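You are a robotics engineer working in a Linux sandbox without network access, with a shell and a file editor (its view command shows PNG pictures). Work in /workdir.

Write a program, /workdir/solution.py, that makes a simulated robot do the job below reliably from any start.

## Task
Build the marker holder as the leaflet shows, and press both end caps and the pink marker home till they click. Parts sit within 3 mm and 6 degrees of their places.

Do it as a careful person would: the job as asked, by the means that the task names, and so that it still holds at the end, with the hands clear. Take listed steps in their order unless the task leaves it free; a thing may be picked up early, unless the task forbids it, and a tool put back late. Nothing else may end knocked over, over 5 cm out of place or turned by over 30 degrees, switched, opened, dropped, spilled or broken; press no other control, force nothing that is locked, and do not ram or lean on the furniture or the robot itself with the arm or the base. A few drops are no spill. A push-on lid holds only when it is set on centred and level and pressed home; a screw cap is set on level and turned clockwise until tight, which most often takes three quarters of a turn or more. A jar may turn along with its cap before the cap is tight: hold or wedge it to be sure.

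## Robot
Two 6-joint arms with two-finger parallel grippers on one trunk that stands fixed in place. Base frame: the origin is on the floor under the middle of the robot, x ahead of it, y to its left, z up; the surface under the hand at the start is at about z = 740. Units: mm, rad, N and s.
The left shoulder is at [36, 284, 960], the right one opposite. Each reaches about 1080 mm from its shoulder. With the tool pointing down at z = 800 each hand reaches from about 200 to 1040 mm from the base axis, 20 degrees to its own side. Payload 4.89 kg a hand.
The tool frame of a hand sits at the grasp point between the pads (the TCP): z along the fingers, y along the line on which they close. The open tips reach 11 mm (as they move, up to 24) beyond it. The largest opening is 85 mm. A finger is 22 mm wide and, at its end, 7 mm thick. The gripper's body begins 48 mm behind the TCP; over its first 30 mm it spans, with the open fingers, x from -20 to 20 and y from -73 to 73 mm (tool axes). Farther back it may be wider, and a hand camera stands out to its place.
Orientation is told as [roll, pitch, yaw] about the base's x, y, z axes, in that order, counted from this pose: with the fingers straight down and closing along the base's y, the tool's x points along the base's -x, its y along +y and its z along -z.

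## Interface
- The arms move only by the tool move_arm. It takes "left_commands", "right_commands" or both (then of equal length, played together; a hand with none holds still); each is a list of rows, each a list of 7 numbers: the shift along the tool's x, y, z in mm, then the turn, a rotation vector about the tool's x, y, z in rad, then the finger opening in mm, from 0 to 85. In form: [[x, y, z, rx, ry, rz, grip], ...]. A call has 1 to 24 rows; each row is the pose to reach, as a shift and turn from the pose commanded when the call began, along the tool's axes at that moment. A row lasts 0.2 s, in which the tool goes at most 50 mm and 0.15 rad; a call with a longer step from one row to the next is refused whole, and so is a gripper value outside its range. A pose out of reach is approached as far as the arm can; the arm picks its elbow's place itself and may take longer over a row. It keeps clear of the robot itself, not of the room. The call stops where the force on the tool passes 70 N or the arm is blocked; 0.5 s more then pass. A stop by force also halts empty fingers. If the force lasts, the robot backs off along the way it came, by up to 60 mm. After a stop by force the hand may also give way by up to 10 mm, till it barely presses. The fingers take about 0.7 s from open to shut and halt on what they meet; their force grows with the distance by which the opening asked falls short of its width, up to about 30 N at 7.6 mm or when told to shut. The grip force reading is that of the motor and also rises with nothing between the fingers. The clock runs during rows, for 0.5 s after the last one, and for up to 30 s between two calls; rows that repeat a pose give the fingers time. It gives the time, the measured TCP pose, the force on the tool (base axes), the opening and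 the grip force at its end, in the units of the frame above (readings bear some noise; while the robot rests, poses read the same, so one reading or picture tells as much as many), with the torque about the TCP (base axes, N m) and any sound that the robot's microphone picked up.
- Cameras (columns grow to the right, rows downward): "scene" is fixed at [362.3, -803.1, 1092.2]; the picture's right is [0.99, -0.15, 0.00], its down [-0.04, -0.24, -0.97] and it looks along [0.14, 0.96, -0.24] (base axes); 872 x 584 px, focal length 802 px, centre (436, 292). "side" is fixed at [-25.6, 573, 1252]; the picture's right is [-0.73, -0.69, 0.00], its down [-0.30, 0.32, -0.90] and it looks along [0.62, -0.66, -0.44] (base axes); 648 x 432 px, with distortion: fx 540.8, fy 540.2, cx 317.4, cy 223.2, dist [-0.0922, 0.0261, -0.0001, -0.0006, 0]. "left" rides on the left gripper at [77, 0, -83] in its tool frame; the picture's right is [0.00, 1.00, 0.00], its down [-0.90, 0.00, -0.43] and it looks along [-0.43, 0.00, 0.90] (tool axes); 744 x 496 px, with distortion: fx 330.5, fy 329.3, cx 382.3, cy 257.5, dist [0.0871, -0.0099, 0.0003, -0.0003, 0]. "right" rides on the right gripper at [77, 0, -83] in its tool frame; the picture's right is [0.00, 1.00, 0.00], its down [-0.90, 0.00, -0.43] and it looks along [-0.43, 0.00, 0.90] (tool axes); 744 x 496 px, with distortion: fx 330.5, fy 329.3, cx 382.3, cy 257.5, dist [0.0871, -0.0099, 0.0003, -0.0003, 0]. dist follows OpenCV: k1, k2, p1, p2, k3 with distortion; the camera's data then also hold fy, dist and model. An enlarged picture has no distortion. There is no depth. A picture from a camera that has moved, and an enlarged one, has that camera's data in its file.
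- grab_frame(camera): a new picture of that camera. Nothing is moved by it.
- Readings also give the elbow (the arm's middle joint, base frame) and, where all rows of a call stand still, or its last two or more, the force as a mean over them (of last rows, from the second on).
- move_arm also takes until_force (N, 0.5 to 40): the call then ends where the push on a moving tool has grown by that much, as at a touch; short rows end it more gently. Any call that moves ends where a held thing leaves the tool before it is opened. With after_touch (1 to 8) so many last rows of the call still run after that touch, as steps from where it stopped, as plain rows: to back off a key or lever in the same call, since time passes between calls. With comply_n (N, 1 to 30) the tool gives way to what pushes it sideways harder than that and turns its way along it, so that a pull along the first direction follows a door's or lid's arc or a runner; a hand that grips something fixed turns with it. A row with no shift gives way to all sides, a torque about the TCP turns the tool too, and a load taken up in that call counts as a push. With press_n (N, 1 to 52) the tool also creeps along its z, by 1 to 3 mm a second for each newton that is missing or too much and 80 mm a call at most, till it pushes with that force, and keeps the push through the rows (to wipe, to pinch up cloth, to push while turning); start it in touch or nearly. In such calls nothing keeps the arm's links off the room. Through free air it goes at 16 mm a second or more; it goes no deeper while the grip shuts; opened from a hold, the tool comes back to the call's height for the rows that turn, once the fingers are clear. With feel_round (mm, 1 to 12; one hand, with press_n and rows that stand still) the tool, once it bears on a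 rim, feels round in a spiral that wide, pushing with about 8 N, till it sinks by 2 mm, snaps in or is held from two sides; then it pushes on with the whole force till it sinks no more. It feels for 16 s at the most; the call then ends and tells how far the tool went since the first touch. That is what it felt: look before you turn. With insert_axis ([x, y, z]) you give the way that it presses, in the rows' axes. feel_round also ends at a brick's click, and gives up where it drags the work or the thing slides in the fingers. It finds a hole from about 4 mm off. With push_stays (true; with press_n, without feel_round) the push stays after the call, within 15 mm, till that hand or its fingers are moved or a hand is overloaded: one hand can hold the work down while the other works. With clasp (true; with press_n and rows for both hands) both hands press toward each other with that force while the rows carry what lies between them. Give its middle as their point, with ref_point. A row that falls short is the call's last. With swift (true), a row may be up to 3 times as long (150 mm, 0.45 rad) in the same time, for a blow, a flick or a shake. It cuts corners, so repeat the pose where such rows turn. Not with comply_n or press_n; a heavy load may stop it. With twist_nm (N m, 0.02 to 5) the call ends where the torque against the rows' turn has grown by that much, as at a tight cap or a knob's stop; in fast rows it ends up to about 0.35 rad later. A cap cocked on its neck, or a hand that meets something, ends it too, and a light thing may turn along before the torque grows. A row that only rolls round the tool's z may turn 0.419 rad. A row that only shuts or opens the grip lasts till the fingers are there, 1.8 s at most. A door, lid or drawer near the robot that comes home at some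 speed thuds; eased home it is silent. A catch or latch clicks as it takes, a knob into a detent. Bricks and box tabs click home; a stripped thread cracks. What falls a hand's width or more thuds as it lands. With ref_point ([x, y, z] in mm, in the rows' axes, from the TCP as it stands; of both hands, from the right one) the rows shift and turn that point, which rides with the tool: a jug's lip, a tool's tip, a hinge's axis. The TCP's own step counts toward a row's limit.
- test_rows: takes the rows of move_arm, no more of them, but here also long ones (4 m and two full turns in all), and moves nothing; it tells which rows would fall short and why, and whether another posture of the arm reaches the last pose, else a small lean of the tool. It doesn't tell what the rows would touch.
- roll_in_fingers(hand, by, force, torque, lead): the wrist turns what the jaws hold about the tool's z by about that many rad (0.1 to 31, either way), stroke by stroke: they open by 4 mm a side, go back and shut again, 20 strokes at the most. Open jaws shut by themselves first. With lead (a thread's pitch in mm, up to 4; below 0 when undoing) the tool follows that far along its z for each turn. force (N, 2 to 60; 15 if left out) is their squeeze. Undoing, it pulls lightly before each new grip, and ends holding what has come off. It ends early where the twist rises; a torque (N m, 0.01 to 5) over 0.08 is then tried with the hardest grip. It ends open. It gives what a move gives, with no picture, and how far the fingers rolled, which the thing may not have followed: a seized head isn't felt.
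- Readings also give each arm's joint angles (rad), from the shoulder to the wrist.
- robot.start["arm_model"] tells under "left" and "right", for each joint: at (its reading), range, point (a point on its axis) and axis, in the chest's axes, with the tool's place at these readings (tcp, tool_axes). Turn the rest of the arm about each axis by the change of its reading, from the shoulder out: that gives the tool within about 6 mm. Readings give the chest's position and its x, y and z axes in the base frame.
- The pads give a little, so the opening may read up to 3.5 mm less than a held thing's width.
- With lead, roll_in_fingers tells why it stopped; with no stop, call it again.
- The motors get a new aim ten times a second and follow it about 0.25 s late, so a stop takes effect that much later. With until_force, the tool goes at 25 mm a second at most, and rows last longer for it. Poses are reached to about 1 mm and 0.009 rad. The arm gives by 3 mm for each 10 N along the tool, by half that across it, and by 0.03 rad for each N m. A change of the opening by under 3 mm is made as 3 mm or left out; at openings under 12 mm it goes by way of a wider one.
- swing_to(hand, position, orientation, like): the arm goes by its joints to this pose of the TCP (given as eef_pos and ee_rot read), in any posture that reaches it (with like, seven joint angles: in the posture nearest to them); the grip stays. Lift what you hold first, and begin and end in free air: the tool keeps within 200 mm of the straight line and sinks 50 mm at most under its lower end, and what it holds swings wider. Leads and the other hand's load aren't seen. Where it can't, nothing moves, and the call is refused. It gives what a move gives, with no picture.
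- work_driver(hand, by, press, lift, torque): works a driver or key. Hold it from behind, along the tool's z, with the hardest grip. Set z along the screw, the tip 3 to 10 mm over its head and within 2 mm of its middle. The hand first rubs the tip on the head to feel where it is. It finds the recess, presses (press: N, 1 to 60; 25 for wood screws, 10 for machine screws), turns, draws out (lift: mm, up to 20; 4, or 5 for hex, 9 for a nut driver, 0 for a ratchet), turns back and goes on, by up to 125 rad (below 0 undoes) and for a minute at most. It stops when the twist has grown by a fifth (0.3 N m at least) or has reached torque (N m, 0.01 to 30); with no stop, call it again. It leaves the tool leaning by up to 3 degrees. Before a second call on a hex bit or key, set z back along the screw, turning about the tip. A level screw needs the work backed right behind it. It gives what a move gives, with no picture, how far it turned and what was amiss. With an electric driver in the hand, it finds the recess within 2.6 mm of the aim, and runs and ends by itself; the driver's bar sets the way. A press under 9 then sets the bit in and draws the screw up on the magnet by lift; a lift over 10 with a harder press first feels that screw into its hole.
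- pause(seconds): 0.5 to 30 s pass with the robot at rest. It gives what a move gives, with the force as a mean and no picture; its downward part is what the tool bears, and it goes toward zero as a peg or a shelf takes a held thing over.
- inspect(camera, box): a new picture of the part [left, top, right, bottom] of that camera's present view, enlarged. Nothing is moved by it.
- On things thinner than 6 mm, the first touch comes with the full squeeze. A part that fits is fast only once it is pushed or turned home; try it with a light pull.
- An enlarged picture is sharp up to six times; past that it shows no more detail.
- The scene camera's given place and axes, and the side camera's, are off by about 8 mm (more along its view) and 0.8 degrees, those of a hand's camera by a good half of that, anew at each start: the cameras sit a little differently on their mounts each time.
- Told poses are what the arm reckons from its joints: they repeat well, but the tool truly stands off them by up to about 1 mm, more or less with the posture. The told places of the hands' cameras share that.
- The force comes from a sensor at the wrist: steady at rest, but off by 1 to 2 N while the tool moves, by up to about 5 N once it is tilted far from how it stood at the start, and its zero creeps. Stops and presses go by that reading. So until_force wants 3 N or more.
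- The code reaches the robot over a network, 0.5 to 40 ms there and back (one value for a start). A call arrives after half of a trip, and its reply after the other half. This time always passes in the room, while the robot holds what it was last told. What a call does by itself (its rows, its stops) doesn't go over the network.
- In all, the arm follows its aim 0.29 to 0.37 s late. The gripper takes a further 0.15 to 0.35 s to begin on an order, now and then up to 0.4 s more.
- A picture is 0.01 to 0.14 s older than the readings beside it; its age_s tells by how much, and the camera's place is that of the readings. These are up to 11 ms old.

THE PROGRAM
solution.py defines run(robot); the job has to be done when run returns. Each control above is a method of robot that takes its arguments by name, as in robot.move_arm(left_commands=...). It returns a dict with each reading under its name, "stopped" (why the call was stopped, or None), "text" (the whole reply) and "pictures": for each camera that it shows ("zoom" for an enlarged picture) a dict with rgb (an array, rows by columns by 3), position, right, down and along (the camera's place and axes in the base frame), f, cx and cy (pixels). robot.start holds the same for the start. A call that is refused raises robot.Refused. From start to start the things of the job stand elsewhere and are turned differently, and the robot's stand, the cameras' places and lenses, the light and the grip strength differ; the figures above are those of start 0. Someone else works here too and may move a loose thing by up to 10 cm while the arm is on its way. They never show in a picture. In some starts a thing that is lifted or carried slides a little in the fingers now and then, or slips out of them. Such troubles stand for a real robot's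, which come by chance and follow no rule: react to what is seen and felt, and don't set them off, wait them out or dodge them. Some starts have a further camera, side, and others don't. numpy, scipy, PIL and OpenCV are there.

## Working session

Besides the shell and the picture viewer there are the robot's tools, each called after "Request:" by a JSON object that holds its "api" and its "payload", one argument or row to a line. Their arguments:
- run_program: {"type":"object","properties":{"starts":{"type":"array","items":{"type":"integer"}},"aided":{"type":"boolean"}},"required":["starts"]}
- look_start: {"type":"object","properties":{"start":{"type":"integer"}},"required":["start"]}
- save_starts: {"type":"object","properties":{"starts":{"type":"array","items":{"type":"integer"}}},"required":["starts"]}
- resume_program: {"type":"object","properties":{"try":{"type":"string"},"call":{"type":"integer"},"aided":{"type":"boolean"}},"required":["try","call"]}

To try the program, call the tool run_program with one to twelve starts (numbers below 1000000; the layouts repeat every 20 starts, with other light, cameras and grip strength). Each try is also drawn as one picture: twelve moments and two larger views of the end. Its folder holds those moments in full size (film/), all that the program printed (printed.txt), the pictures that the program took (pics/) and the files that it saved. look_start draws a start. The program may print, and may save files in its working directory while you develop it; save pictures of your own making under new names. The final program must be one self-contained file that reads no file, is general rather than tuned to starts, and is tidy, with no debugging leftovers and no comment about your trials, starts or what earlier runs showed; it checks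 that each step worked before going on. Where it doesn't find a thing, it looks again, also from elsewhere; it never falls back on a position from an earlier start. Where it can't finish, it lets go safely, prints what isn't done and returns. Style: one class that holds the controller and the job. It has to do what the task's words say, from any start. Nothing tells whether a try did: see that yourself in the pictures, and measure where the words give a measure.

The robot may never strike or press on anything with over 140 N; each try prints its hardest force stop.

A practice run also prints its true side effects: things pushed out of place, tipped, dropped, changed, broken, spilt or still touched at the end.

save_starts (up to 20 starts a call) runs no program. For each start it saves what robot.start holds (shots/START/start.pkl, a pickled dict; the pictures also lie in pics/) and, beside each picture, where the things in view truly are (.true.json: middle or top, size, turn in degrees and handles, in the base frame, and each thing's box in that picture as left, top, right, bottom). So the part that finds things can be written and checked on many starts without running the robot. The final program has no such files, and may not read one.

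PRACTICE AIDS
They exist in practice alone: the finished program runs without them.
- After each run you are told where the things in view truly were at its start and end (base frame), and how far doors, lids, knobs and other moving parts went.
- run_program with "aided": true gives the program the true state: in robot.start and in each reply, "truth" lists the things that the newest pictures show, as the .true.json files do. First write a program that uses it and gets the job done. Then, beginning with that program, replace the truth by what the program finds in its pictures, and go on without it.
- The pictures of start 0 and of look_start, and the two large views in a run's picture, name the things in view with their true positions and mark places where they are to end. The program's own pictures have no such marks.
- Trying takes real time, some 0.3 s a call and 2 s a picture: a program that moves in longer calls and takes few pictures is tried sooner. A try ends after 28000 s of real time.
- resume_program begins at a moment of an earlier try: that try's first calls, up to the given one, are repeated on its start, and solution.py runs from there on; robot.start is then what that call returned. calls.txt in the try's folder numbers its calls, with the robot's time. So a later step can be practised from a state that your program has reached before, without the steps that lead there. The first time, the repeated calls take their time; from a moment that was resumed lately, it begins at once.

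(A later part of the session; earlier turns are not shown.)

```bash
cd /workdir && cat src/a_geometry.py src/b_fit.py
```

```text
"""Builds the marker holder: two springs, the carriage, the bridge, two end caps and the marker.

Things are found in the hand cameras' pictures and measured by fitting edge models to enlarged views.
Poses are 4 x 4 matrices in mm; a part's own frame has its origin at the middle of its foot, z up.
"""
from itertools import islice, product
from types import SimpleNamespace

import cv2
import numpy as np
from numpy.linalg import inv, norm
from scipy.spatial.distance import cdist
from scipy.spatial.transform import Rotation

HANDS = {'left': 1, 'right': -1}
UP = np.array([0., 0., 1.])
DOWN = np.diag([-1., 1., -1.])
TABLE = 740.
MIDDLE = (520., 0.)
TIP = 23.5
TURNING_LEANS = [(.66, .66 - np.pi / 2), (.66 - np.pi / 2, .66)]
ROD = 30.
FULLY_OPEN = 85.
BOARD, DISC = 9., 13.
HOVER = 158.
RELEASE = 46.
MATCH, GOOD_MATCH = .35, .5
LEAFLET_WIDTH, LEAFLET_HEIGHT, LEAFLET_SLANT = 420., 270., .505
CORNERS = np.array(list(product((-1, 1), repeat=3)))


# ---------------------------------------------------------------- poses

def turn(vector):
    return Rotation.from_rotvec(vector).as_matrix()


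def rotvec(matrix):
    return Rotation.from_matrix(matrix).as_rotvec()


def frame(rotation=np.eye(3), position=(0, 0, 0)):
    pose = np.eye(4)
    pose[:3, :3], pose[:3, 3] = rotation, position
    return pose


def shift(x=0., y=0., z=0.):
    return frame(position=(x, y, z))


def nudge(six):
    return frame(turn(six[3:6]), six[:3])


def apply(pose, points):
    return np.asarray(points) @ pose[:3, :3].T + pose[:3, 3]


def upright(position, yaw=0.):
    return frame(turn([0, 0, yaw]), position)


def pointing(position, yaw=0., lean=0.):
    """A tool pose with the fingers down; a lean above zero swings the tips away from the camera's side."""
    return frame(turn([0, 0, yaw]) @ DOWN @ turn([0, -lean, 0]), position)


def heading(pose):
    return np.arctan2(-pose[0, 1], pose[1, 1])


def leaning(tool):
    return np.arctan2(-tool[2, 0], -tool[2, 2])


def between(a, b, share):
    """The tool pose at this share of the way from a to b."""
    start, end = (np.r_[tool[:3, 3], heading(tool), leaning(tool)] for tool in (a, b))
    *position, yaw, lean = start + share * (end - start)
    return pointing(position, yaw, lean)


def at_height(pose, z):
    return shift(z=z - pose[2, 3]) @ pose


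def apart(a, b):
    return norm(a[:2, 3] - b[:2, 3])


MOUNT = frame(Rotation.from_matrix([[0, -.9026, -.4305], [1, 0, 0], [0, -.4305, .9026]]).as_matrix(), (77, 0, -82.7))


def told_mount(start, hand):
    """The camera's place on a hand as it is told: in some stands it sits farther out along its view."""
    height = start['pictures'][hand]['position'][2] - start[hand + '_eef_pos'][2]
    usual = Rotation.from_euler('xyz', start[hand + '_ee_rot']).as_matrix() @ DOWN @ MOUNT[:3]
    return MOUNT @ shift(z=(height - usual[2, 3]) / usual[2, 2])


def wrist_joints(hand, tool):
    """The middles of the three wrist joints for a tool pose, from the hand back, and the arm's shoulder."""
    side = HANDS[hand]
    shoulder, last = np.array([60., 420 * side, 960]), tool[:3, 3] - 242 * tool[:3, 2]
    out = (last - shoulder)[:2]
    angle = np.arctan2(out[1], out[0]) + side * np.arcsin(min(134 / norm(out), 1))
    across = np.array([-np.sin(angle), np.cos(angle), 0])
    link = np.cross(tool[:3, 2], across)
    middle = last - 100 * link / norm(link)
    return np.array([last, middle, middle + side * 134 * across]), shoulder


def stretch(hand, tool):
    """The distance from shoulder to wrist that a tool pose needs; the arm is straight at 817 mm."""
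    joints, shoulder = wrist_joints(hand, tool)
    return norm(joints[2] - shoulder)


def strain(hand, tool):
    """A cost for a turned wrist, a nearly straight arm and reaching across the trunk."""
    crossing = max(-HANDS[hand] * tool[1, 3] - .5 * tool[0, 3], 0)
    return .3 * abs(heading(tool)) + max(stretch(hand, tool) - 740, 0) / 25 + crossing / 40


# ---------------------------------------------------------------- shapes
# An edge is rows of point (3), tangent (3), outward normal (3) and the sign of the brightness step outwards.
# A solid is an upright prism: x, y, bottom, top, half length, half width, corner radius.

def rim(x, y, z, a, b=None, r=None, sign=0, step=1.5):
    """The edge of a level circle of radius a, or of a rectangle with half sides a, b and corner radius r."""
    b, r = (a, a) if b is None else (b, r)
    count = 4 * max(6, int(r * np.pi / 2 / step))
    angle = (np.arange(count) + .5) * 2 * np.pi / count
    normals = [np.c_[np.cos(angle), np.sin(angle)]]
    points = [np.sign(normals[0]) * [a - r, b - r] + r * normals[0]]
    for normal, length in (((0, 1), a - r), ((0, -1), a - r), ((1, 0), b - r), ((-1, 0), b - r)):
        along = np.linspace(-length, length, int(2 * length / step))[:, None]
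        points.append(np.multiply(normal, (a, b)) + along * normal[::-1])
        normals.append(np.tile(normal, (len(along), 1)))
    points, normals = np.vstack(points) + [x, y], np.vstack(normals)
    one = np.ones(len(points))
    return np.c_[points, z * one, -normals[:, 1], normals[:, 0], 0 * one, normals, 0 * one, sign * one]


def flanks(eye, x, y, bottom, top, r, step=1.5):
    """The two outlines of an upright cylinder as seen from eye."""
    toward = eye[:2] - [x, y]
    rows = []
    for side in (1, -1):
        angle = np.arctan2(toward[1], toward[0]) + side * np.arccos(r / max(norm(toward), r))
        c, s = np.cos(angle), np.sin(angle)
        rows += [(x + r * c, y + r * s, z, 0, 0, 1, c, s, 0, 0) for z in np.arange(bottom, top, step)]
    return np.array(rows)


def cylinder(x, y, bottom, top, r):
    return x, y, bottom, top, r, r, r


def elevation(eye, z):
    """The slope at which an eye looks down on the level z of a part; its faces and fine grooves show only at some."""
    return (eye[2] - z) / max(norm(eye[:2]), 1)


def holder_shape(eye):
    edges = [rim(0, 0, z, 53.95, sign=1, step=3) for z in (.8, 12.6)]
    edges += [rim(0, 0, 23, 31.4, sign=-1, step=3), rim(0, 0, 33.8, 41.9, 13.6, 7.5, sign=-1, step=3)]
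    edges += [rim(x, y, 24.3, 4, sign=1) for x in (12.5, -12.5) for y in (21.65, -21.65)]
    solids = [cylinder(0, 0, 0, 12.6, 53.95), cylinder(0, 0, 13, 23, 31.4), (0, 0, 24, 33.8, 41.9, 13.6, 7.5)]
    for x in (ROD, -ROD):
        edges += [flanks(eye, x, 0, 36, 110, 4, step=3), flanks(eye, x, 0, 114, 131, 2.5),
                  rim(x, 0, 111.15, 4), rim(x, 0, 131.2, 2.5), rim(x, 0, 132, 1.6)]
        solids += [cylinder(x, 0, 34, 111.15, 4), cylinder(x, 0, 111, 131.2, 2.5)]
    return np.vstack(edges), solids


def spring_shape(eye):
    edges = [rim(0, 0, z, r, step=1) for z in (1.3, 34.6) for r in (6.15, 4.9)] + [flanks(eye, 0, 0, 1, 35, 6.15)]
    return np.vstack(edges), [cylinder(0, 0, 1.3, 34.6, 6.15)]


def carriage_shape(eye):
    slope = elevation(eye, 12)
    edges = [rim(0, 0, z, 39.9, 13, 9, step=2) for z in (.4, 23.7) + (4.7, 5.4) * int(abs(slope) < .7)]
    edges += [rim(x, 0, 24 * (slope > 0), r) for x in (ROD, -ROD) for r in (6.42, 4.35) if abs(slope) > .25]
    return np.vstack(edges + [rim(0, 0, 23.9, 8.22)] * int(slope > .25)), [(0, 0, .4, 23.7, 39.9, 13, 9)]


def bridge_shape(eye):
    edges = [rim(0, 0, z, 42, 14, 8, step=2) for z in (.6, 9.4)] + [rim(0, 0, 9.6, 9.62)]
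    edges += [rim(x, 0, 10, 3.4) for x in (ROD, -ROD)]
    return np.vstack(edges), [(0, 0, .6, 9.4, 42, 14, 8)]


def cap_shape(eye):
    slope = elevation(eye, 7)
    edges = [rim(0, 0, z, 6.96, step=1) for z in (.5, 13.6) + (10.6, 11.1) * int(abs(slope) < .7)]
    edges += [rim(0, 0, 15, 5.38, step=1), flanks(eye, 0, 0, 1, 13.5, 6.96)]
    return np.vstack(edges + [rim(0, 0, 0, 3.5, step=1)] * int(slope < -.25)), [cylinder(0, 0, .5, 13.6, 6.96)]


def marker_shape(eye):
    edges = [rim(0, 0, z, r) for z, r in ((1, 8.17), (65, 8.17), (70.7, 8.17), (77.3, 8.78), (116, 8.78), (118, 6.85))]
    edges += [flanks(eye, 0, 0, 4, 72, 8.17, step=3), flanks(eye, 0, 0, 78, 116, 8.78)]
    return np.vstack(edges), [cylinder(0, 0, 1, 77.3, 8.17), cylinder(0, 0, 77.3, 116, 8.78)]


def part(shape, size, patch, area, attitudes, grip=None, entry=None, seat=None, snaps=False):
    """patch, area: how far over the foot its telling colour lies, and how large that looks (least, usual, most).
    attitudes: in how many of upright, on its side and upside down it may rest and be told apart.
    grip: the fingertips' height over the foot. entry, seat: the foot's height where it meets the holder and ends."""
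    length, width, height = size
    return SimpleNamespace(shape=shape, length=length, width=width, height=height, patch=patch, area=area,
                           attitudes=attitudes, grip=grip, entry=entry, seat=seat, snaps=snaps, round=length < 20,
                           outline=shape(np.array([400., 0, 400]))[0][::2, :3])


PARTS = {
    'holder': part(holder_shape, (108, 108, 132), 8, (6000, 9300, 14000), 1),
    'carriage': part(carriage_shape, (80, 26, 24), 12, (900, 2200, 5000), 3, grip=7, entry=132, seat=70),
    'bridge': part(bridge_shape, (84, 28, 10), 5, (600, 2300, 4000), 2, grip=2, entry=132, seat=112),
    'marker': part(marker_shape, (17.5, 17.5, 118), 98, (130, 500, 2200), 2, grip=88, entry=122, seat=75, snaps=True),
    'cap': part(cap_shape, (14, 14, 15), 7.5, (80, 220, 600), 3, grip=3.5, entry=132, seat=122, snaps=True),
    'spring': part(spring_shape, (12.4, 12.4, 36), 18, (50, 350, 1300), 2, grip=22, entry=132, seat=34),
}
COLOURED = ('carriage', 'bridge', 'marker')
STEPS = [('spring', ROD), ('spring', -ROD), ('carriage', 0), ('bridge', 0), ('cap', ROD), ('cap', -ROD), ('marker', 0)]


def new_thing(kind, pose, match, sure):
    """sure: it is settled how the thing rests. propped: it rests on something, and only its patch's place is known."""
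    return SimpleNamespace(kind=kind, pose=pose, match=match, sure=sure, propped=False, failed=[])


def resting(kind, yaw, roll=0., floor=TABLE):
    """The pose of a part over the origin that rests on floor: upright, or rolled by a quarter or half a turn."""
    spec = PARTS[kind]
    rise = (spec.width * abs(np.sin(roll)) + spec.height * abs(np.cos(roll))) / 2
    return frame(turn([0, 0, yaw]) @ turn([roll, 0, 0]), (0, 0, floor + rise)) @ shift(z=-spec.height / 2)


def middle_of(kind, pose):
    return apply(pose, [0, 0, PARTS[kind].height / 2])


def patch_of(kind, pose):
    return apply(pose, [0, 0, PARTS[kind].patch])


def stands(pose):
    return pose[2, 2] > .9


def grasp_pose(kind, pose, yaw, lean, final_lean=None):
    """The tool pose that holds a part resting at pose; with a final lean, so that it can be set down at that lean."""
    spec, tool = PARTS[kind], pointing((0, 0, 0), yaw, lean)

    def half_size(direction):
        return (spec.height if abs(direction @ pose[:3, 2]) > .7 else spec.width) / 2

    lowest = spec.grip if stands(pose) and final_lean is None else 1.5
    tips = middle_of(kind, pose) + UP * (lowest + 11 * abs(np.sin(lean)) - half_size(UP))
    if final_lean is not None:
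        up = tool[:3, :3] @ pointing((0, 0, 0), 0, final_lean)[2, :3]
        up = pose[:3, 2] if up @ pose[:3, 2] > .7 else up
        tips += up * (spec.grip - 7 + 11 * abs(np.sin(final_lean)) - half_size(up))
    tool[:3, 3] = tips - tip(span(kind, pose, tool)) * tool[:3, 2]
    return tool


def span(kind, pose, tool):
    """A part's size between the fingers."""
    spec = PARTS[kind]
    return (spec.length, spec.width, spec.height)[np.abs(tool[:3, 1] @ pose[:3, :3]).argmax()]


def turnable(kind):
    """Whether the fingers open wide enough to take a fallen part on the axis about which it has to be turned."""
    return PARTS[kind].length < FULLY_OPEN - 4


def grasp_yaws(kind, pose):
    """The hand's yaws at which it can close on a part: across it where it stands, else on its turning axis."""
    if PARTS[kind].round and abs(pose[2, 2]) > .7:
        return list(np.radians(np.arange(-105, 106, 15)))
    if PARTS[kind].round:
        closing = np.cross(UP, pose[:3, 2])
    else:
        closing = pose[:3, 1 if stands(pose) else 0 if turnable(kind) else 2]
    return [yaw for yaw in np.arctan2(-closing[0], closing[1]) + np.pi * np.arange(-1, 2) if abs(yaw) < 2.3]


def assembly_shape(steps, last_only=False):
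    """The shape of the holder with the parts of these steps in their places, or just the last part's edges on it."""
    def shape(eye):
        edges, solids = holder_shape(eye)
        for kind, x in steps:
            z = PARTS[kind].seat
            more, bodies = PARTS[kind].shape(eye - [x, 0, z])
            more[:, :3] += x, 0, z
            solids += [(s[0] + x, s[1], s[2] + z, s[3] + z, *s[4:]) for s in bodies]
            if last_only:
                edges = more
            elif kind != 'spring':
                edges = np.vstack([edges, more[::2]])
        return edges, solids
    return shape


def tip(opening):
    """How far the fingertips reach beyond the TCP."""
    return np.sqrt(57 ** 2 - (opening / 2 - 6) ** 2) - 33.2


def hand_boxes(opening):
    """Boxes round the gripper in its tool frame, as rows of middle (3) and half size (3); the fingers' come last."""
    boxes = [(0, 0, -74, 20, 42, 26), (0, 0, -170, 38, 38, 72), (-40, 0, -102, 14, 20, 20), (68, 0, -101, 30, 15, 18)]
    inner, end = opening / 2, tip(opening)
    for side in (1, -1):
        boxes += [(0, side * 48, -62, 19, 22, 20), (0, side * (inner + 17), end - 56, 17, 18, 15),
                  (0, side * (inner + 10), end - 24, 11.2, 4, 17), (0, side * (inner + 3.6), end - 19, 11.2, 3.7, 19)]
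    return np.array(boxes, float)


def gap(boxes, points):
    """How far each point is from the nearest box."""
    outside = np.abs(points[..., None, :] - boxes[:, :3]) - boxes[:, 3:]
    return norm(np.maximum(outside, 0), axis=-1).min(-1)


# ---------------------------------------------------------------- fitting shapes to pictures

def project(view, points):
    return view.f * points[..., :2] / np.maximum(points[..., 2:], 1) + view.centre


def sample(image, pixels):
    return cv2.remap(image, pixels.astype(np.float32), None, cv2.INTER_LINEAR)


def inside(view, pixels, border=2):
    return ((pixels > border) & (pixels < np.array(view.rgb.shape[1::-1]) - 1 - border)).all(-1)


def behind_solids(points, eye, solids):
    """Which points the solids hide from eye."""
    hidden = np.zeros(len(points), bool)
    ray = eye - points
    length = norm(ray, axis=1)
    ray /= length[:, None]
    rise = np.where(np.abs(ray[:, 2]) < 1e-3, 1e-3, ray[:, 2])
    for x, y, bottom, top, a, b, r in solids:
        ends = np.array([[bottom], [top]]) - points[:, 2]
        near, far = np.maximum((ends / rise).min(0), .7), np.minimum((ends / rise).max(0), length)
        closest = -((points[:, :2] - [x, y]) * ray[:, :2]).sum(1) / np.maximum((ray[:, :2] ** 2).sum(1), 1e-6)
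        span = (a + 1) / np.maximum(norm(ray[:, :2], axis=1), 1e-3)
        near, far = np.maximum(near, closest - span), np.minimum(far, closest + span)
        along = near + (far - near) * np.linspace(0, 1, 15)[:, None]
        q = np.abs(points[:, :2] + along[..., None] * ray[:, :2] - [x, y]) - [a - r, b - r]
        depth = r - norm(np.maximum(q, 0), axis=-1) - np.minimum(q.max(-1), 0)
        hidden |= (near < far) & (depth.max(0) > .15)
    return hidden


def behind_boxes(points, eye, boxes):
    ray = (points - eye)[:, None] + 1e-9
    low, high = (boxes[:, :3] - boxes[:, 3:] - eye) / ray, (boxes[:, :3] + boxes[:, 3:] - eye) / ray
    near, far = np.minimum(low, high).max(-1), np.maximum(low, high).min(-1)
    return ((near < far) & (near > .1) & (near < .995)).any(1)


def visible_edges(view, shape, pose):
    """The edges of a shape, at this pose in the camera's frame, that neither it nor the hand hides."""
    eye = inv(pose)[:3, 3]
    edges, solids = shape(eye)
    edges = edges[~behind_solids(edges[:, :3], eye, solids)]
    return edges[~behind_boxes(apply(view.mount @ pose, edges[:, :3]), view.mount[:3, 3], view.boxes)]


def edge_pixels(view, pose, edges):
    """Pixels, outward normals in the picture and pixels per mm of these edges."""
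    points = apply(pose, edges[:, :3])
    pixels = project(view, points)
    tangent = project(view, apply(pose, edges[:, :3] + .1 * edges[:, 3:6])) - pixels
    outward = project(view, apply(pose, edges[:, :3] + .1 * edges[:, 6:9])) - pixels
    normal = tangent[:, ::-1] * [1, -1] / (norm(tangent, axis=1)[:, None] + 1e-9)
    return pixels, normal * np.where((outward * normal).sum(1) < 0, -1, 1)[:, None], view.f / points[:, 2]


def match_edges(view, pose, edges, reach):
    """Looks up to reach mm to both sides of each edge point for the picture's edge."""
    pixels, normal, scale = edge_pixels(view, pose, edges)
    reach = max(reach, 2.5 / np.median(scale))
    steps = np.linspace(-reach, reach, 2 * int(np.clip(1.5 * reach * np.median(scale), 4, 60)) + 1)
    line = pixels[:, None] + normal[:, None] * (steps * scale[:, None])[..., None]
    change = sample(view.tone, line + 1.2 * normal[:, None]) - sample(view.tone, line - 1.2 * normal[:, None])
    strength = np.sqrt((change ** 2).mean(2)) * (change.sum(2) * edges[:, 9:] >= 0)
    peaks = strength[:, 1:-1] * (strength[:, 1:-1] >= strength[:, :-2]) * (strength[:, 1:-1] > strength[:, 2:])
    row, best = np.arange(len(edges)), (peaks * np.exp(-.7 * (steps[1:-1] / reach) ** 2)).argmax(1) + 1
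    before, peak, after = (strength[row, best + k] for k in (-1, 0, 1))
    fraction = np.clip(.5 * (before - after) / np.minimum(before - 2 * peak + after, -1e-9), -1, 1)
    found = pixels + normal * ((steps[best] + fraction * (steps[1] - steps[0])) * scale)[:, None]
    weight = np.clip((peaks[row, best - 1] - .025) / .1, 0, 1)
    seen = inside(view, pixels)
    return SimpleNamespace(points=edges[seen, :3], pixels=found[seen], normal=normal[seen], scale=scale[seen],
                           weight=(weight * inside(view, line).all(1))[seen])


def fit(views, shape, place, prior, sigma, start=None, reaches=(2, 1.2, .7, .5)):
    """Finds the parameters x for which the shape at place(x, index) lies on the edges of each view.

    Gives x and, for each view, the share of the shape's visible edges that were found there.
    """
    prior, sigma = np.array(prior, float), np.array(sigma, float)
    x, unit = np.array(prior if start is None else start, float), np.eye(len(prior))
    for reach in reaches:
        visible = [visible_edges(view, shape, place(x, i)) for i, view in enumerate(views)]
        if min(map(len, visible)) < 8:
            return x, np.zeros(len(views))
        matches = [match_edges(view, place(x, i), visible[i], reach) for i, view in enumerate(views)]

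        def misfit(x):
            return np.concatenate([((project(view, apply(place(x, i), m.points)) - m.pixels) * m.normal).sum(1) / m.scale
                                   for i, (view, m) in enumerate(zip(views, matches))])

        error, trust = misfit(x), np.concatenate([m.weight for m in matches])
        slope = np.array([(misfit(x + 1e-3 * sigma * axis) - error) * 1e3 for axis in unit])
        step = np.zeros(len(x))
        for _ in range(6):
            weighted = slope * 4 * trust / (1 + ((error + step @ slope) / max(reach / 4, .12)) ** 2)
            step = -np.linalg.solve(weighted @ slope.T + unit, weighted @ error + (x - prior) / sigma)
        x = x + step * sigma
    hits = np.split(trust * (np.abs(error + step @ slope) < .3), np.cumsum([len(m.weight) for m in matches])[:-1])
    return x, np.array([hit.sum() / max(len(hit), .6 * len(edges)) for hit, edges in zip(hits, visible)])


def best_start(view, shape, poses, offsets):
    """Tries the shape at each pose with each offset, all in the camera's frame. Gives (score, pose, offset) indices."""
    ranked = []
    for index, pose in enumerate(poses):
        edges = visible_edges(view, shape, pose)
        if len(edges) < 8:
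            continue
        edges = edges[::1 + len(edges) // 160]
        _, normal, scale = edge_pixels(view, pose, edges)
        spread = normal * max(.7 * np.median(scale), 1.2)
        pixels = project(view, apply(pose, edges[:, :3]) + offsets[:, None])
        change = sample(view.tone, pixels + spread) - sample(view.tone, pixels - spread)
        strength = np.sqrt((change ** 2).mean(2)) * (change.sum(2) * edges[:, 9] >= 0) * inside(view, pixels, 8)
        score = np.minimum(strength, .3).mean(1)
        ranked.append((score.max(), index, score.argmax()))
    return sorted(ranked, reverse=True)


def grid(reach, step=1.):
    steps = np.arange(-reach, reach + step / 2, step)
    return np.stack(np.meshgrid(steps, steps), -1).reshape(-1, 2)


def locate(views, shape, guesses, reach, depth=.3, tilt=1e-5):
    """Fits a resting shape within reach mm of one of the guessed poses. Gives the poorest match and the pose.

    All views share the coarse fit. As the arm errs a little with its posture, the first alone sets the fine place.
    """
    cameras, offsets = [inv(view.camera) for view in views], grid(reach, max(1., reach / 14))
    ranked = best_start(views[0], shape, [cameras[0] @ guess for guess in guesses], offsets @ cameras[0][:3, :2].T)
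    sigma = [3, 3, depth, tilt, tilt, .1 if len(guesses) > 1 else 1e-5] + [1e-5] * 3
    coarse = (6, 5, 4) * (tilt > .01) + (3,) * (len(views) > 1) + (2, 1.2)
    results = [(0., guesses[0])]
    for _, which, where in ranked[:3] + [(0, len(guesses) // 2, len(offsets) // 2)] * (len(views) > 1):
        def pose(x):
            return frame(turn(x[3:6]) @ guesses[which][:3, :3], guesses[which][:3, 3] + x[:3])

        def place(x, i):
            return cameras[i] @ shift(*x[6 + 3 * i:9 + 3 * i]) @ pose(x)

        x = prior = np.r_[offsets[where], np.zeros(4 + 3 * len(views))]
        for slack, reaches in ((1e-5, coarse), (.4, (.9, .7, .5))):
            x, match = fit(views, shape, place, prior, sigma + [slack] * 3 * (len(views) - 1), x, reaches)
        results.append((match.min(), pose(x)))
    return max(results, key=lambda result: result[0])
```

```bash
cd /workdir && cat src/c_find.py; sed -n 1,330p src/d_job.py
```

```text
# ---------------------------------------------------------------- finding things in wide pictures

def rays(view, pixels):
    return np.concatenate([(pixels - view.centre) / view.f, np.ones_like(pixels[..., :1])], -1) @ view.camera[:3, :3].T


def on_level(view, pixels, z):
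    """Where the rays through these pixels meet the level z."""
    ray = rays(view, np.asarray(pixels, float))
    return view.camera[:3, 3] + ray * (z - view.camera[2, 3]) / np.minimum(ray[..., 2:], -.05)


def covered(view, clouds):
    """Marks the pixels that the hull of one of these point clouds covers."""
    mask = np.zeros(view.rgb.shape[:2], np.uint8)
    for cloud in clouds:
        points = apply(inv(view.camera), cloud)
        if (points[:, 2] > 20).sum() > 2:
            cv2.fillConvexPoly(mask, cv2.convexHull(project(view, points[points[:, 2] > 20]).astype(np.int32)), 1)
    return mask > 0


def hand_clouds(view):
    return [apply(view.tool, box[:3] + (box[3:] + 3) * CORNERS) for box in view.boxes]


def work_area(view, clouds):
    """Marks the pixels that show the table within the arms' reach, but for those under the hand or these clouds."""
    height, width = view.rgb.shape[:2]
    x, y, _ = on_level(view, np.mgrid[:width, :height].T, TABLE).transpose(2, 0, 1)
    free = (x > 130) & (x < 1120) & (np.abs(y) < 480) & (view.rgb.max(2) > 0)
    free &= ~covered(view, clouds + hand_clouds(view))
    return cv2.erode(free.astype(np.uint8), np.ones((5, 5), np.uint8)) > 0


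def colour_masks(view, area):
    """For each kind of thing, the pixels that have its colour, reckoned against the light table top within area."""
    tone = cv2.GaussianBlur(np.log(view.rgb.astype(np.float32) + 4), (0, 0), .8)
    colours = tone[area][::7]
    tone -= np.median(colours[colours.min(1) > np.percentile(colours.min(1), 90) - .4], 0)
    light, red, blue = tone.mean(2), tone[..., 0] - tone[..., 1], tone[..., 2] - tone[..., 1]
    plain, grey = np.hypot(red, blue) < .22, np.hypot(red, blue) < .35
    levels = np.clip(light * 60 + 160, 0, 255).astype(np.uint8)
    around = cv2.medianBlur(levels, 35).astype(np.float32)
    detail = np.minimum(np.abs(levels - around) / 60, .4) * plain * (around > 115)
    return {'holder': (light < -.7) & grey, 'cap': (light < -.5) & grey, 'carriage': blue - red > .55,
            'bridge': (red > .7) & (blue < .15), 'marker': (red > .45) & (blue > .22),
            'spring': (cv2.GaussianBlur(detail, (0, 0), 1.5) > .14) & plain,
            'wood': (red > .1) & (red < .45) & (blue < -.2)}


def patches(view, mask, kind):
    """The middle pixels of the mask's patches whose size suits this kind, the likeliest first."""
    least, usual, most = PARTS[kind].area
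    found = []
    for contour in cv2.findContours(mask.astype(np.uint8), cv2.RETR_EXTERNAL, cv2.CHAIN_APPROX_SIMPLE)[0]:
        outline = on_level(view, cv2.convexHull(contour)[:, 0], TABLE + PARTS[kind].patch)[:, :2].astype(np.float32)
        area, (_, sides, _) = cv2.contourArea(outline), cv2.minAreaRect(outline)
        if least < area < most and min(sides) > 6 and max(sides) < 130 + 30 * (kind == 'holder'):
            found.append((abs(np.log(area / usual)), cv2.minEnclosingCircle(contour)[0]))
    return [middle for _, middle in sorted(found)]


def looks_like(view, kind, pose):
    """Whether the picture within a part's outline has that part's colour, or the fine pattern of a spring."""
    within = covered(view, [apply(pose, PARTS[kind].outline)])
    if not within.any() or within.all():
        return False
    shares = {name: mask[within].mean() for name, mask in colour_masks(view, ~within).items()}
    if kind == 'spring':
        grey, scale = view.tone.mean(2), view.f / norm(pose[:3, 3] - view.camera[:3, 3])
        return shares['cap'] < .9 and np.median(np.abs(grey - cv2.GaussianBlur(grey, (0, 0), 1.5 * scale))[within]) > .045
    return shares[kind] > {'holder': .2, 'cap': .75, 'marker': .2}.get(kind, .55)


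def crossing(first, second, u, v):
    """Where the rays u of one view pass the rays v of another, how far apart, and how far from the first camera."""
    base, normal = second.camera[:3, 3] - first.camera[:3, 3], np.cross(u, v)
    size = np.maximum(norm(normal, axis=-1), 1e-6)
    depth = (np.cross(base, v) * normal).sum(-1) / size ** 2
    return first.camera[:3, 3] + u * depth[..., None], np.abs(normal @ base) / size, depth


def patch_place(views, kind, near):
    """Where two wide views both show a patch of this kind's colour close to near, or None."""
    sights = []
    for view in views:
        area = work_area(view, [])
        sights.append([rays(view, np.array(pixel)) for pixel in patches(view, colour_masks(view, area)[kind] & area, kind)])
    crossings = (crossing(*views, u, v) for u, v in product(*sights))
    return next((point for point, miss, _ in crossings
                 if miss < 12 and norm((point - near)[:2]) < 50 and -8 < point[2] - TABLE < 130), None)


def raised_points(first, second):
    """The places of the details above the table that two views from a little apart both show."""
    a, b = (cv2.cvtColor(view.rgb, cv2.COLOR_RGB2GRAY) for view in (first, second))
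    start = cv2.goodFeaturesToTrack(a, 1200, .01, 5, mask=(~covered(first, hand_clouds(first))).astype(np.uint8))
    if start is None:
        return np.zeros((0, 3))
    end, found, _ = cv2.calcOpticalFlowPyrLK(a, b, start, None, winSize=(15, 15), maxLevel=4)
    back = cv2.calcOpticalFlowPyrLK(b, a, end, None, winSize=(15, 15), maxLevel=4)[0]
    good = (found[:, 0] > 0) & (norm(back - start, axis=2)[:, 0] < .5)
    points, miss, depth = crossing(first, second, rays(first, start[good, 0]), rays(second, end[good, 0]))
    meet = miss < depth / first.f
    return points[meet & (points[:, 2] > TABLE + 20) & (points[:, 2] < TABLE + LEAFLET_HEIGHT)]


def slanting_plane(points, angles):
    """The leaflet's plane that holds most points: its angle, the distance of its foot, and their places along it."""
    bins = np.arange(-400, 1800, 5)
    feet = points[:, :2] @ [np.cos(angles), np.sin(angles)] - LEAFLET_SLANT * (points[:, 2:] - TABLE)
    votes = np.array([np.convolve(np.histogram(column, bins)[0], np.ones(3), 'same') for column in feet.T])
    which, where = np.unravel_index(votes.argmax(), votes.shape)
    angle, foot = angles[which], bins[where] + 2.5
    return angle, foot, np.sort(points[np.abs(feet[:, which] - foot) < 9, :2] @ [-np.sin(angle), np.cos(angle)])


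def leaflet_cloud(angle, foot, *ends):
    y, z = (values.ravel() for values in np.meshgrid(np.linspace(*ends, 31), np.linspace(0, LEAFLET_HEIGHT, 19)))
    return apply(upright((0, 0, TABLE), angle), np.c_[foot + LEAFLET_SLANT * z, y, z])


def leaflets(points):
    """Point clouds of the job's leaflet, which holds most of the points, and of the neighbours' on either side."""
    angle, foot, row = slanting_plane(points[points[:, 2] > TABLE + 40], np.radians(np.arange(-30, 31)))
    if len(row) < 60:
        return []
    start = row[np.argmax(np.searchsorted(row, row + LEAFLET_WIDTH - 20) - np.arange(len(row)))]
    low, high = np.percentile(row[(row >= start) & (row < start + LEAFLET_WIDTH - 20)], (1, 99))
    margin = max(35, LEAFLET_WIDTH - 15 - (high - low))
    clouds = [leaflet_cloud(angle, foot, low - margin, high + margin)]
    x, y, _ = clouds[0][15]
    behind = points[:, 0] - LEAFLET_SLANT * (points[:, 2] - TABLE) - x
    for side in (1, -1):
        beside = (side * (points[:, 1] - y) > 225) & (behind > -60) & (behind < 140) & (points[:, 2] > TABLE + 40)
        _, foot, row = slanting_plane(points[beside], np.zeros(1))
        seen = len(row) > 9 and row[-3] - row[2] > 50
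        inner = min(np.percentile(side * row, 5) - 50, 420) if seen else 420
        clouds.append(leaflet_cloud(0, foot if seen else x - 40, side * inner, side * (inner + 500)))
    return clouds


# ---------------------------------------------------------------- the job

class MarkerHolderJob:
    """The controller and the job. A RuntimeError means that an attempt has to be given up."""

    def __init__(self, robot):
        self.robot = robot
        self.state = dict(robot.start)
        self.optics = {hand: robot.start['pictures'][hand] for hand in HANDS}
        self.opening = dict.fromkeys(HANDS, FULLY_OPEN)
        self.bias = {hand: np.zeros(3) for hand in HANDS}
        self.mount = {hand: told_mount(robot.start, hand) for hand in HANDS}
        self.lens = {}
        self.hand = None
        self.held = None
        self.sounds = ''
        self.things = []
        self.leaflets = []
        self.wood = np.zeros((0, 3))
        self.spots = []
        self.used = []
        self.facing = 0.
        self.lost = []
        self.disturbed = False
        self.brought = False
        self.troubled = False
        self.done = []

    # ---- moving

    def tool(self):
        rotation = Rotation.from_euler('xyz', self.state[self.hand + '_ee_rot']).as_matrix() @ DOWN
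        return frame(rotation, self.state[self.hand + '_eef_pos'] + self.bias[self.hand])

    def width(self):
        return self.state[self.hand + '_gripper_width']

    def push(self):
        return self.state[self.hand + '_wrist_force'][2]

    def commands(self, origin, poses):
        steps = [inv(origin) @ pose for pose in poses]
        rows = [[*s[:3, 3], *rotvec(s[:3, :3]), self.opening[self.hand]] for s in steps]
        return {self.hand + '_commands': np.array(rows).tolist()}

    def move(self, *goals, step=35., rest=1, **options):
        """Goes straight from goal to goal. Gives the reason why it was stopped, or None."""
        origin = last = self.tool()
        path = []
        for goal in goals:
            way, spin = goal[:3, 3] - last[:3, 3], rotvec(last[:3, :3].T @ goal[:3, :3])
            count = int(max(1, np.ceil(norm(way) / step - .2), np.ceil(norm(spin) / .12)))
            path += [frame(last[:3, :3] @ turn(spin * k / count), last[:3, 3] + way * k / count)
                     for k in range(1, count + 1)]
            last = goal
        path += [last] * rest
        for first in range(0, len(path), 24):
            poses = path[first:first + 24]
            reply = self.robot.move_arm(**self.commands(origin, poses), **options)
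            self.state.update(reply)
            self.sounds += ' '.join(line for line in reply['text'].splitlines() if line.startswith('heard'))
            if reply['stopped']:
                self.note('  stopped', reply['stopped'][:90], self.tool()[:3, 3])  # DEV
                if self.held is not None and 'left the tool' in reply['stopped']:
                    raise RuntimeError('the %s has slipped out of the fingers' % self.held.kind)
                return reply['stopped']
            origin = poses[-1]
        return None

    def raise_by(self, height, **options):
        return self.move(shift(z=height) @ self.tool(), **options)

    def grip(self, opening):
        self.opening[self.hand] = min(opening, FULLY_OPEN)
        self.move(self.tool(), rest=2)

    def settle(self, position):
        """The arm's aim moves in whole millimetres: creeps to the step that is nearest to position."""
        for _ in range(6):
            error = position - self.tool()[:3, 3]
            creep = np.where(np.abs(error) > 1.4, error, .5 * np.sign(error) * (np.abs(error) > [.6, .6, .9]))
            if not creep.any():
                break
            self.move(shift(*creep) @ self.tool())

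    def in_reach(self, *poses):
        if max(stretch(self.hand, pose) for pose in poses) > 812:
            return False
        start = self.tool()
        middle = between(start, poses[0], .5)
        try:
            text = self.robot.test_rows(**self.commands(start, [middle, *poses]))['text']
        except self.robot.Refused:
            return True
        return text.partition('fall short: row')[2].partition('(')[0].strip() in ('', '1')

    # ---- keeping clear

    @property
    def holder(self):
        for thing in self.things:
            if thing.kind == 'holder':
                return thing
        raise RuntimeError('the holder has not been found')

    def cloud(self, thing):
        """Points on a thing; the holder's include the parts on it."""
        pose = self.tool() @ thing.grasp if thing is self.held else thing.pose
        pieces = [(thing.kind, pose)]
        if thing.kind == 'holder':
            pieces += [(kind, pose @ shift(x, 0, PARTS[kind].seat)) for kind, x in self.done]
        return np.vstack([apply(place, PARTS[kind].outline) for kind, place in pieces])

    def obstacles(self, but=None):
        """Points on everything that stands on the table."""
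        standing = [thing for thing in self.things if thing is not but and thing is not self.held]
        return np.vstack([self.wood] + self.leaflets + [self.cloud(thing) for thing in standing])

    def clearance(self, hand, tool, points, opening=None):
        """The room between the points and the wrist, the hand and what it holds."""
        boxes = hand_boxes(self.opening[hand] if opening is None else opening)
        if opening is None and self.held is not None:
            outline = apply(self.held.grasp, PARTS[self.held.kind].outline)
            boxes = np.vstack([boxes, np.r_[(outline.max(0) + outline.min(0)) / 2, np.ptp(outline, axis=0) / 2]])
        local = apply(inv(tool), points)
        local = local[(np.abs(local - [20, 0, -60]) < [150, 140, 230]).all(1)]
        wrist = norm(points[:, None] - wrist_joints(hand, tool)[0], axis=2) - 65
        return min(gap(boxes, local).min(initial=50.), wrist.min(initial=50.))

    def lifted(self, tool, level):
        """The tool pose raised to level, or as near to it as the arm reaches."""
        for z in np.arange(level, tool[2, 3], -10):
            if stretch(self.hand, at_height(tool, z)) < 800:
                return at_height(tool, z)
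        return tool

    def routes(self, goal):
        """Ways up, across and down to goal that keep clear of everything, the lowest first."""
        start, points, tight = self.tool(), self.obstacles(), []
        level = max(start[2, 3], goal[2, 3])
        if apart(start, goal) > 150:
            level = max(level, TABLE + 170 + (0 if self.held is None else PARTS[self.held.kind].grip))
        inward = np.array([60, 420 * HANDS[self.hand], 0]) - (start[:3, 3] + goal[:3, 3]) / 2 * [1, 1, 0]
        for rise, detour in product((0, 30, 60, 100, 150, 210, 280), (0, 80, 160, -80)):
            a, b = self.lifted(start, level + rise), self.lifted(goal, level + rise)
            way = [shift(*detour * (1 - abs(2 * k - 1)) * inward / norm(inward)) @ between(a, b, k)
                   for k in np.linspace(0, 1, 25)]
            rooms = [self.clearance(self.hand, pose, points) for pose in way]
            if min(rooms) >= min(25, max(min(rooms[0], rooms[-1]) - 2, 14)):
                yield way[::6] + [goal]
            elif min(rooms) > 5:
                tight.append((min(rooms), way[::6] + [goal]))
        yield from (way for _, way in sorted(tight, key=lambda option: -option[0]))

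    def travel(self, goal, **options):
        way = next((way for way in islice(self.routes(goal), 12) if self.in_reach(*way)), None)
        if way is None:
            raise RuntimeError('there is no clear way for the %s hand' % self.hand)
        way = [pose for pose, before in zip(way, [self.tool()] + way)
               if pose is goal or norm(pose[:3, 3] - before[:3, 3]) > 1 or norm(pose[:3, :3] - before[:3, :3]) > .05]
        stopped = self.move(*way, **options)
        if stopped or norm(self.tool()[:3, 3] - goal[:3, 3]) > 8:
            raise RuntimeError('the %s hand did not get through: %s' % (self.hand, stopped))

    def park(self):
        rest = pointing((380, 520 * HANDS[self.hand], TABLE + 340))
        if norm(self.tool()[:3, 3] - rest[:3, 3]) > 20:
            self.travel(rest)

    def engage(self, hand):
        """Makes this the working hand, with the other one out of its way."""
        if self.hand != hand:
            self.hand = next(other for other in HANDS if other != hand)
            self.park()
            self.hand = hand

    # ---- looking

    def look(self, box=None):
        """A view of this part of the working hand's picture, or of all of it."""
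        box = box or (0, 0, *self.optics[self.hand]['rgb'].shape[1::-1])
        reply = self.robot.inspect(camera=self.hand, box=[int(value) for value in box])
        self.last_truth = reply.get('truth')  # DEV
        picture = reply['pictures']['zoom']
        axes = Rotation.from_matrix(np.transpose([picture[name] for name in ('right', 'down', 'along')])).as_matrix()
        told, lens = frame(axes, picture['position']), self.lens.get(self.hand, np.eye(4))
        tool = told @ inv(self.mount[self.hand])
        self.bias[self.hand] = tool[:3, 3] - self.state[self.hand + '_eef_pos']
        return SimpleNamespace(rgb=picture['rgb'], f=picture['f'], centre=np.array([picture['cx'], picture['cy']]) - .5,
                               tone=cv2.GaussianBlur(np.log(picture['rgb'].astype(np.float32) + 25), (0, 0), .9),
                               told=told, camera=told @ lens, tool=tool, mount=self.mount[self.hand] @ lens,
                               boxes=hand_boxes(self.width())[4:])

    def look_at(self, cloud, margin):
        """An enlarged view that takes in these points with a margin in mm."""
        optics = self.optics[self.hand]
        points = apply(inv(self.tool() @ self.mount[self.hand] @ self.lens.get(self.hand, np.eye(4))), cloud)
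        slopes = np.clip(points[:, :2] / np.maximum(points[:, 2:], 20), -1.5, 1.5)
        square = (slopes ** 2).sum(1)[:, None]
        pixels = slopes * (1 + optics['dist'][0] * square + optics['dist'][1] * square ** 2) * optics['f']
        size = np.array(optics['rgb'].shape[1::-1])
        share = (np.ptp(pixels, axis=0) + 2 * margin * optics['f'] / np.median(points[:, 2])) / size
        half = size / 2 * np.clip(share.max(), .17, 1)
        middle = np.clip((pixels.min(0) + pixels.max(0)) / 2 + [optics['cx'], optics['cy']], half, size - half)
        return self.look((*(middle - half), *(middle + half)))

    def viewpoint(self, target, distance, turns, aim=(0, -.25)):
        """A free tool pose, of one of these (yaw, lean), from which the camera sees target in about this direction."""
        points = self.obstacles()
        aims = sorted(product((0, .25, -.25, .5, -.5), (-.25, -.1, -.4, .05)),
                      key=lambda ray: np.hypot(abs(ray[0]) - aim[0], ray[1] - aim[1]))
        for yaw, lean in turns:
            turned = pointing((0, 0, 0), yaw, lean)
            tools = (shift(*target - apply(turned @ MOUNT, distance * np.r_[ray, 1] / norm(np.r_[ray, 1]))) @ turned
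                     for ray in aims)
            free = (tool for tool in tools
                    if stretch(self.hand, tool) < 800 and self.clearance(self.hand, tool, points) > 25)
            for tool in islice(free, 5):
                if self.in_reach(tool):
                    return tool
        return None

    def go_and_see(self, target, distance, yaw, lean=0., aim=(0, -.25)):
        turns = [(yaw, lean), (yaw / 2, lean), (0, .25), (0, -.25), (-.6 * HANDS[self.hand], .5), (0, .5)]
        for farther in (0, 70, 140):
            tool = self.viewpoint(target, distance + farther, turns, aim)
            if tool is not None:
                return self.travel(tool)
        raise RuntimeError('the %s hand finds no place to look from' % self.hand)

    def shape_of(self, kind):
        return assembly_shape(self.done) if kind == 'holder' else PARTS[kind].shape

    def forget(self, thing, radius=0):
        """Gives up the place of a thing, and of the parts within radius that it may have knocked."""
        middle = middle_of(thing.kind, thing.pose)
        self.things = [other for other in self.things if other is not thing and (
            other.kind == 'holder' or norm((middle_of(other.kind, other.pose) - middle)[:2]) >= radius)]
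        self.lost.append(middle)
        self.disturbed = True

    def locate(self, views, kind, guesses, reach):
        """Fits a thing to the views: more freely with an uncalibrated camera, or where it may lie propped up."""
        if self.hand not in self.lens:
            return locate(views, self.shape_of(kind), [shift(z=z) @ pose for pose in guesses for z in (-7, 0, 7)], reach, 4)
        fits = [locate(views, self.shape_of(kind), guesses, reach)]
        if kind == 'marker' and not stands(guesses[0]) and fits[0][0] < .7:
            fits.append(locate(views, self.shape_of(kind), guesses, reach, 10, .1))
        return max(fits, key=lambda result: result[0])

    def measure(self, thing, reach, earlier=()):
        """Brings a resting thing's pose up to date from a new view, which it gives, and from earlier ones."""
        view = self.look_at(self.cloud(thing), reach + 4)
        turns = (0.,) if PARTS[thing.kind].round and abs(thing.pose[2, 2]) > .7 else (-.04, 0., .04)
        guesses = [frame(turn([0, 0, angle]) @ thing.pose[:3, :3], thing.pose[:3, 3]) for angle in turns]
        match, pose = self.locate([view, *earlier], thing.kind, guesses, reach)
        self.note('measure', thing.kind, pose[:3, 3], pose[:3, 3] - thing.pose[:3, 3], match, view=view, pose=pose)  # DEV
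        if match < MATCH:
            self.forget(thing)
            raise RuntimeError('the %s is not where it was' % thing.kind)
        thing.pose = pose
        return view

    def calibrate(self):
        """Finds how the camera sits on the hand, from views of the holder at several turns and leans."""
        self.grip(FULLY_OPEN)
        holder, views, poses = self.holder, [], []
        for yaw, lean, distance in ((0, .3, 280), (-1.1, 0, 280), (0, -.25, 300), (1.1, 0, 280), (0, 0, 350),
                                    (-.6, .25, 280), (.6, .25, 280), (-.5, .5, 300), (.5, .5, 300)):
            tool = self.viewpoint(apply(holder.pose, [0, 0, 45]), distance, [(yaw, lean)]) if len(views) < 5 else None
            if tool is not None:
                self.travel(tool)
                views.append(self.measure(holder, 20))
                poses.append(holder.pose)
        if len(views) < 3:
            raise RuntimeError('the %s hand cannot see the holder from enough sides' % self.hand)
        middle = np.mean([pose[:3, 3] for pose in poses], 0)

        def place(x, i):
            return inv(shift(*x[10 + 3 * i:13 + 3 * i]) @ views[i].told @ nudge(x[4:10])) @ upright(x[:3], x[3])

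        prior = np.r_[middle[:2], TABLE, heading(poses[-1]), np.zeros(6 + 3 * len(views))]
        x = np.r_[middle, prior[3:10], np.ravel([middle - pose[:3, 3] for pose in poses])]
        for slack, reaches in ((4.5, (1.5, .7)), (.75, (1.5, .7)), (.15, (1, .6, .5))):
            sigma = np.r_[10, 10, 1, .05, [4] * 3, [.008] * 3, [slack] * 3 * len(views)]
            x, match = fit(views, self.shape_of('holder'), place, prior, sigma, x, reaches)
        self.note('calibrate', self.hand, x[:4], x[4:7], x[7:10] * 1000, np.abs(x[10:]).max(), match)  # DEV
        if match.min() < MATCH or np.abs(x[10:]).max() > 1:
            raise RuntimeError('the views of the holder disagree')
        self.lens[self.hand] = nudge(x[4:10])
        holder.pose, holder.match, self.facing = upright(x[:3], x[3]), 1., x[3]

    def check_held(self):
        """Measures how the held part sits in the fingers, or notes that it is askew there. Gives the view."""
        thing, spec = self.held, PARTS[self.held.kind]
        if self.width() < thing.span - 4:
            raise RuntimeError('the %s is no longer in the fingers' % thing.kind)
        view = self.look_at(self.cloud(thing), 10)
        to_camera, pivot, slides = inv(view.mount), shift(z=TIP - 6), np.arange(-10, 15, .5)
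        ranked = best_start(view, spec.shape, [to_camera @ thing.grasp], slides[:, None] * to_camera[:3, 2])

        def grasp(x):
            return pivot @ nudge(x) @ inv(pivot) @ thing.grasp

        sigma = [.01, .3, 2, .001, .001, .001] if spec.height < 40 and spec.round else [.5, .3, 2, .003, .01, .005]
        fits = [fit([view], spec.shape, lambda x, _: to_camera @ grasp(x), [0, 0, slide, 0, 0, 0], sigma,
                    reaches=(1.2, .7, .5)) for slide in [0] + [slides[where] for _, _, where in ranked]]
        x, match = max(fits, key=lambda result: result[1][0] - .01 * abs(result[0][2]))
        thing.askew = match[0] < MATCH
        if not thing.askew:
            thing.grasp = grasp(x)
        self.note('in hand', thing.kind, x[:3], x[3:] * 1000, match, self.width(), self.true_grasp(view, thing), view=view, pose=view.tool @ thing.grasp)  # DEV
        return view

    # ---- searching

    def wanted(self, kind):
        return (kind == 'holder') + sum(kind == other for other, _ in STEPS[len(self.done):])

    def missing(self, match=0.):
        """The kinds of which too few things are known with at least this match."""
        found = [thing.kind for thing in self.things if thing.match >= match]
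        return [kind for kind in PARTS if found.count(kind) < self.wanted(kind)]

    def admit(self, found):
        """Keeps the best sightings of a kind, as many as are wanted; none from where it has been lost again and again."""
        kind, kept = found.kind, []
        if sum(norm(middle_of(kind, found.pose) - place) < 10 for place in self.lost) > 2:
            return
        for thing in sorted([thing for thing in self.things if thing.kind == kind] + [found], key=lambda thing: -thing.match):
```

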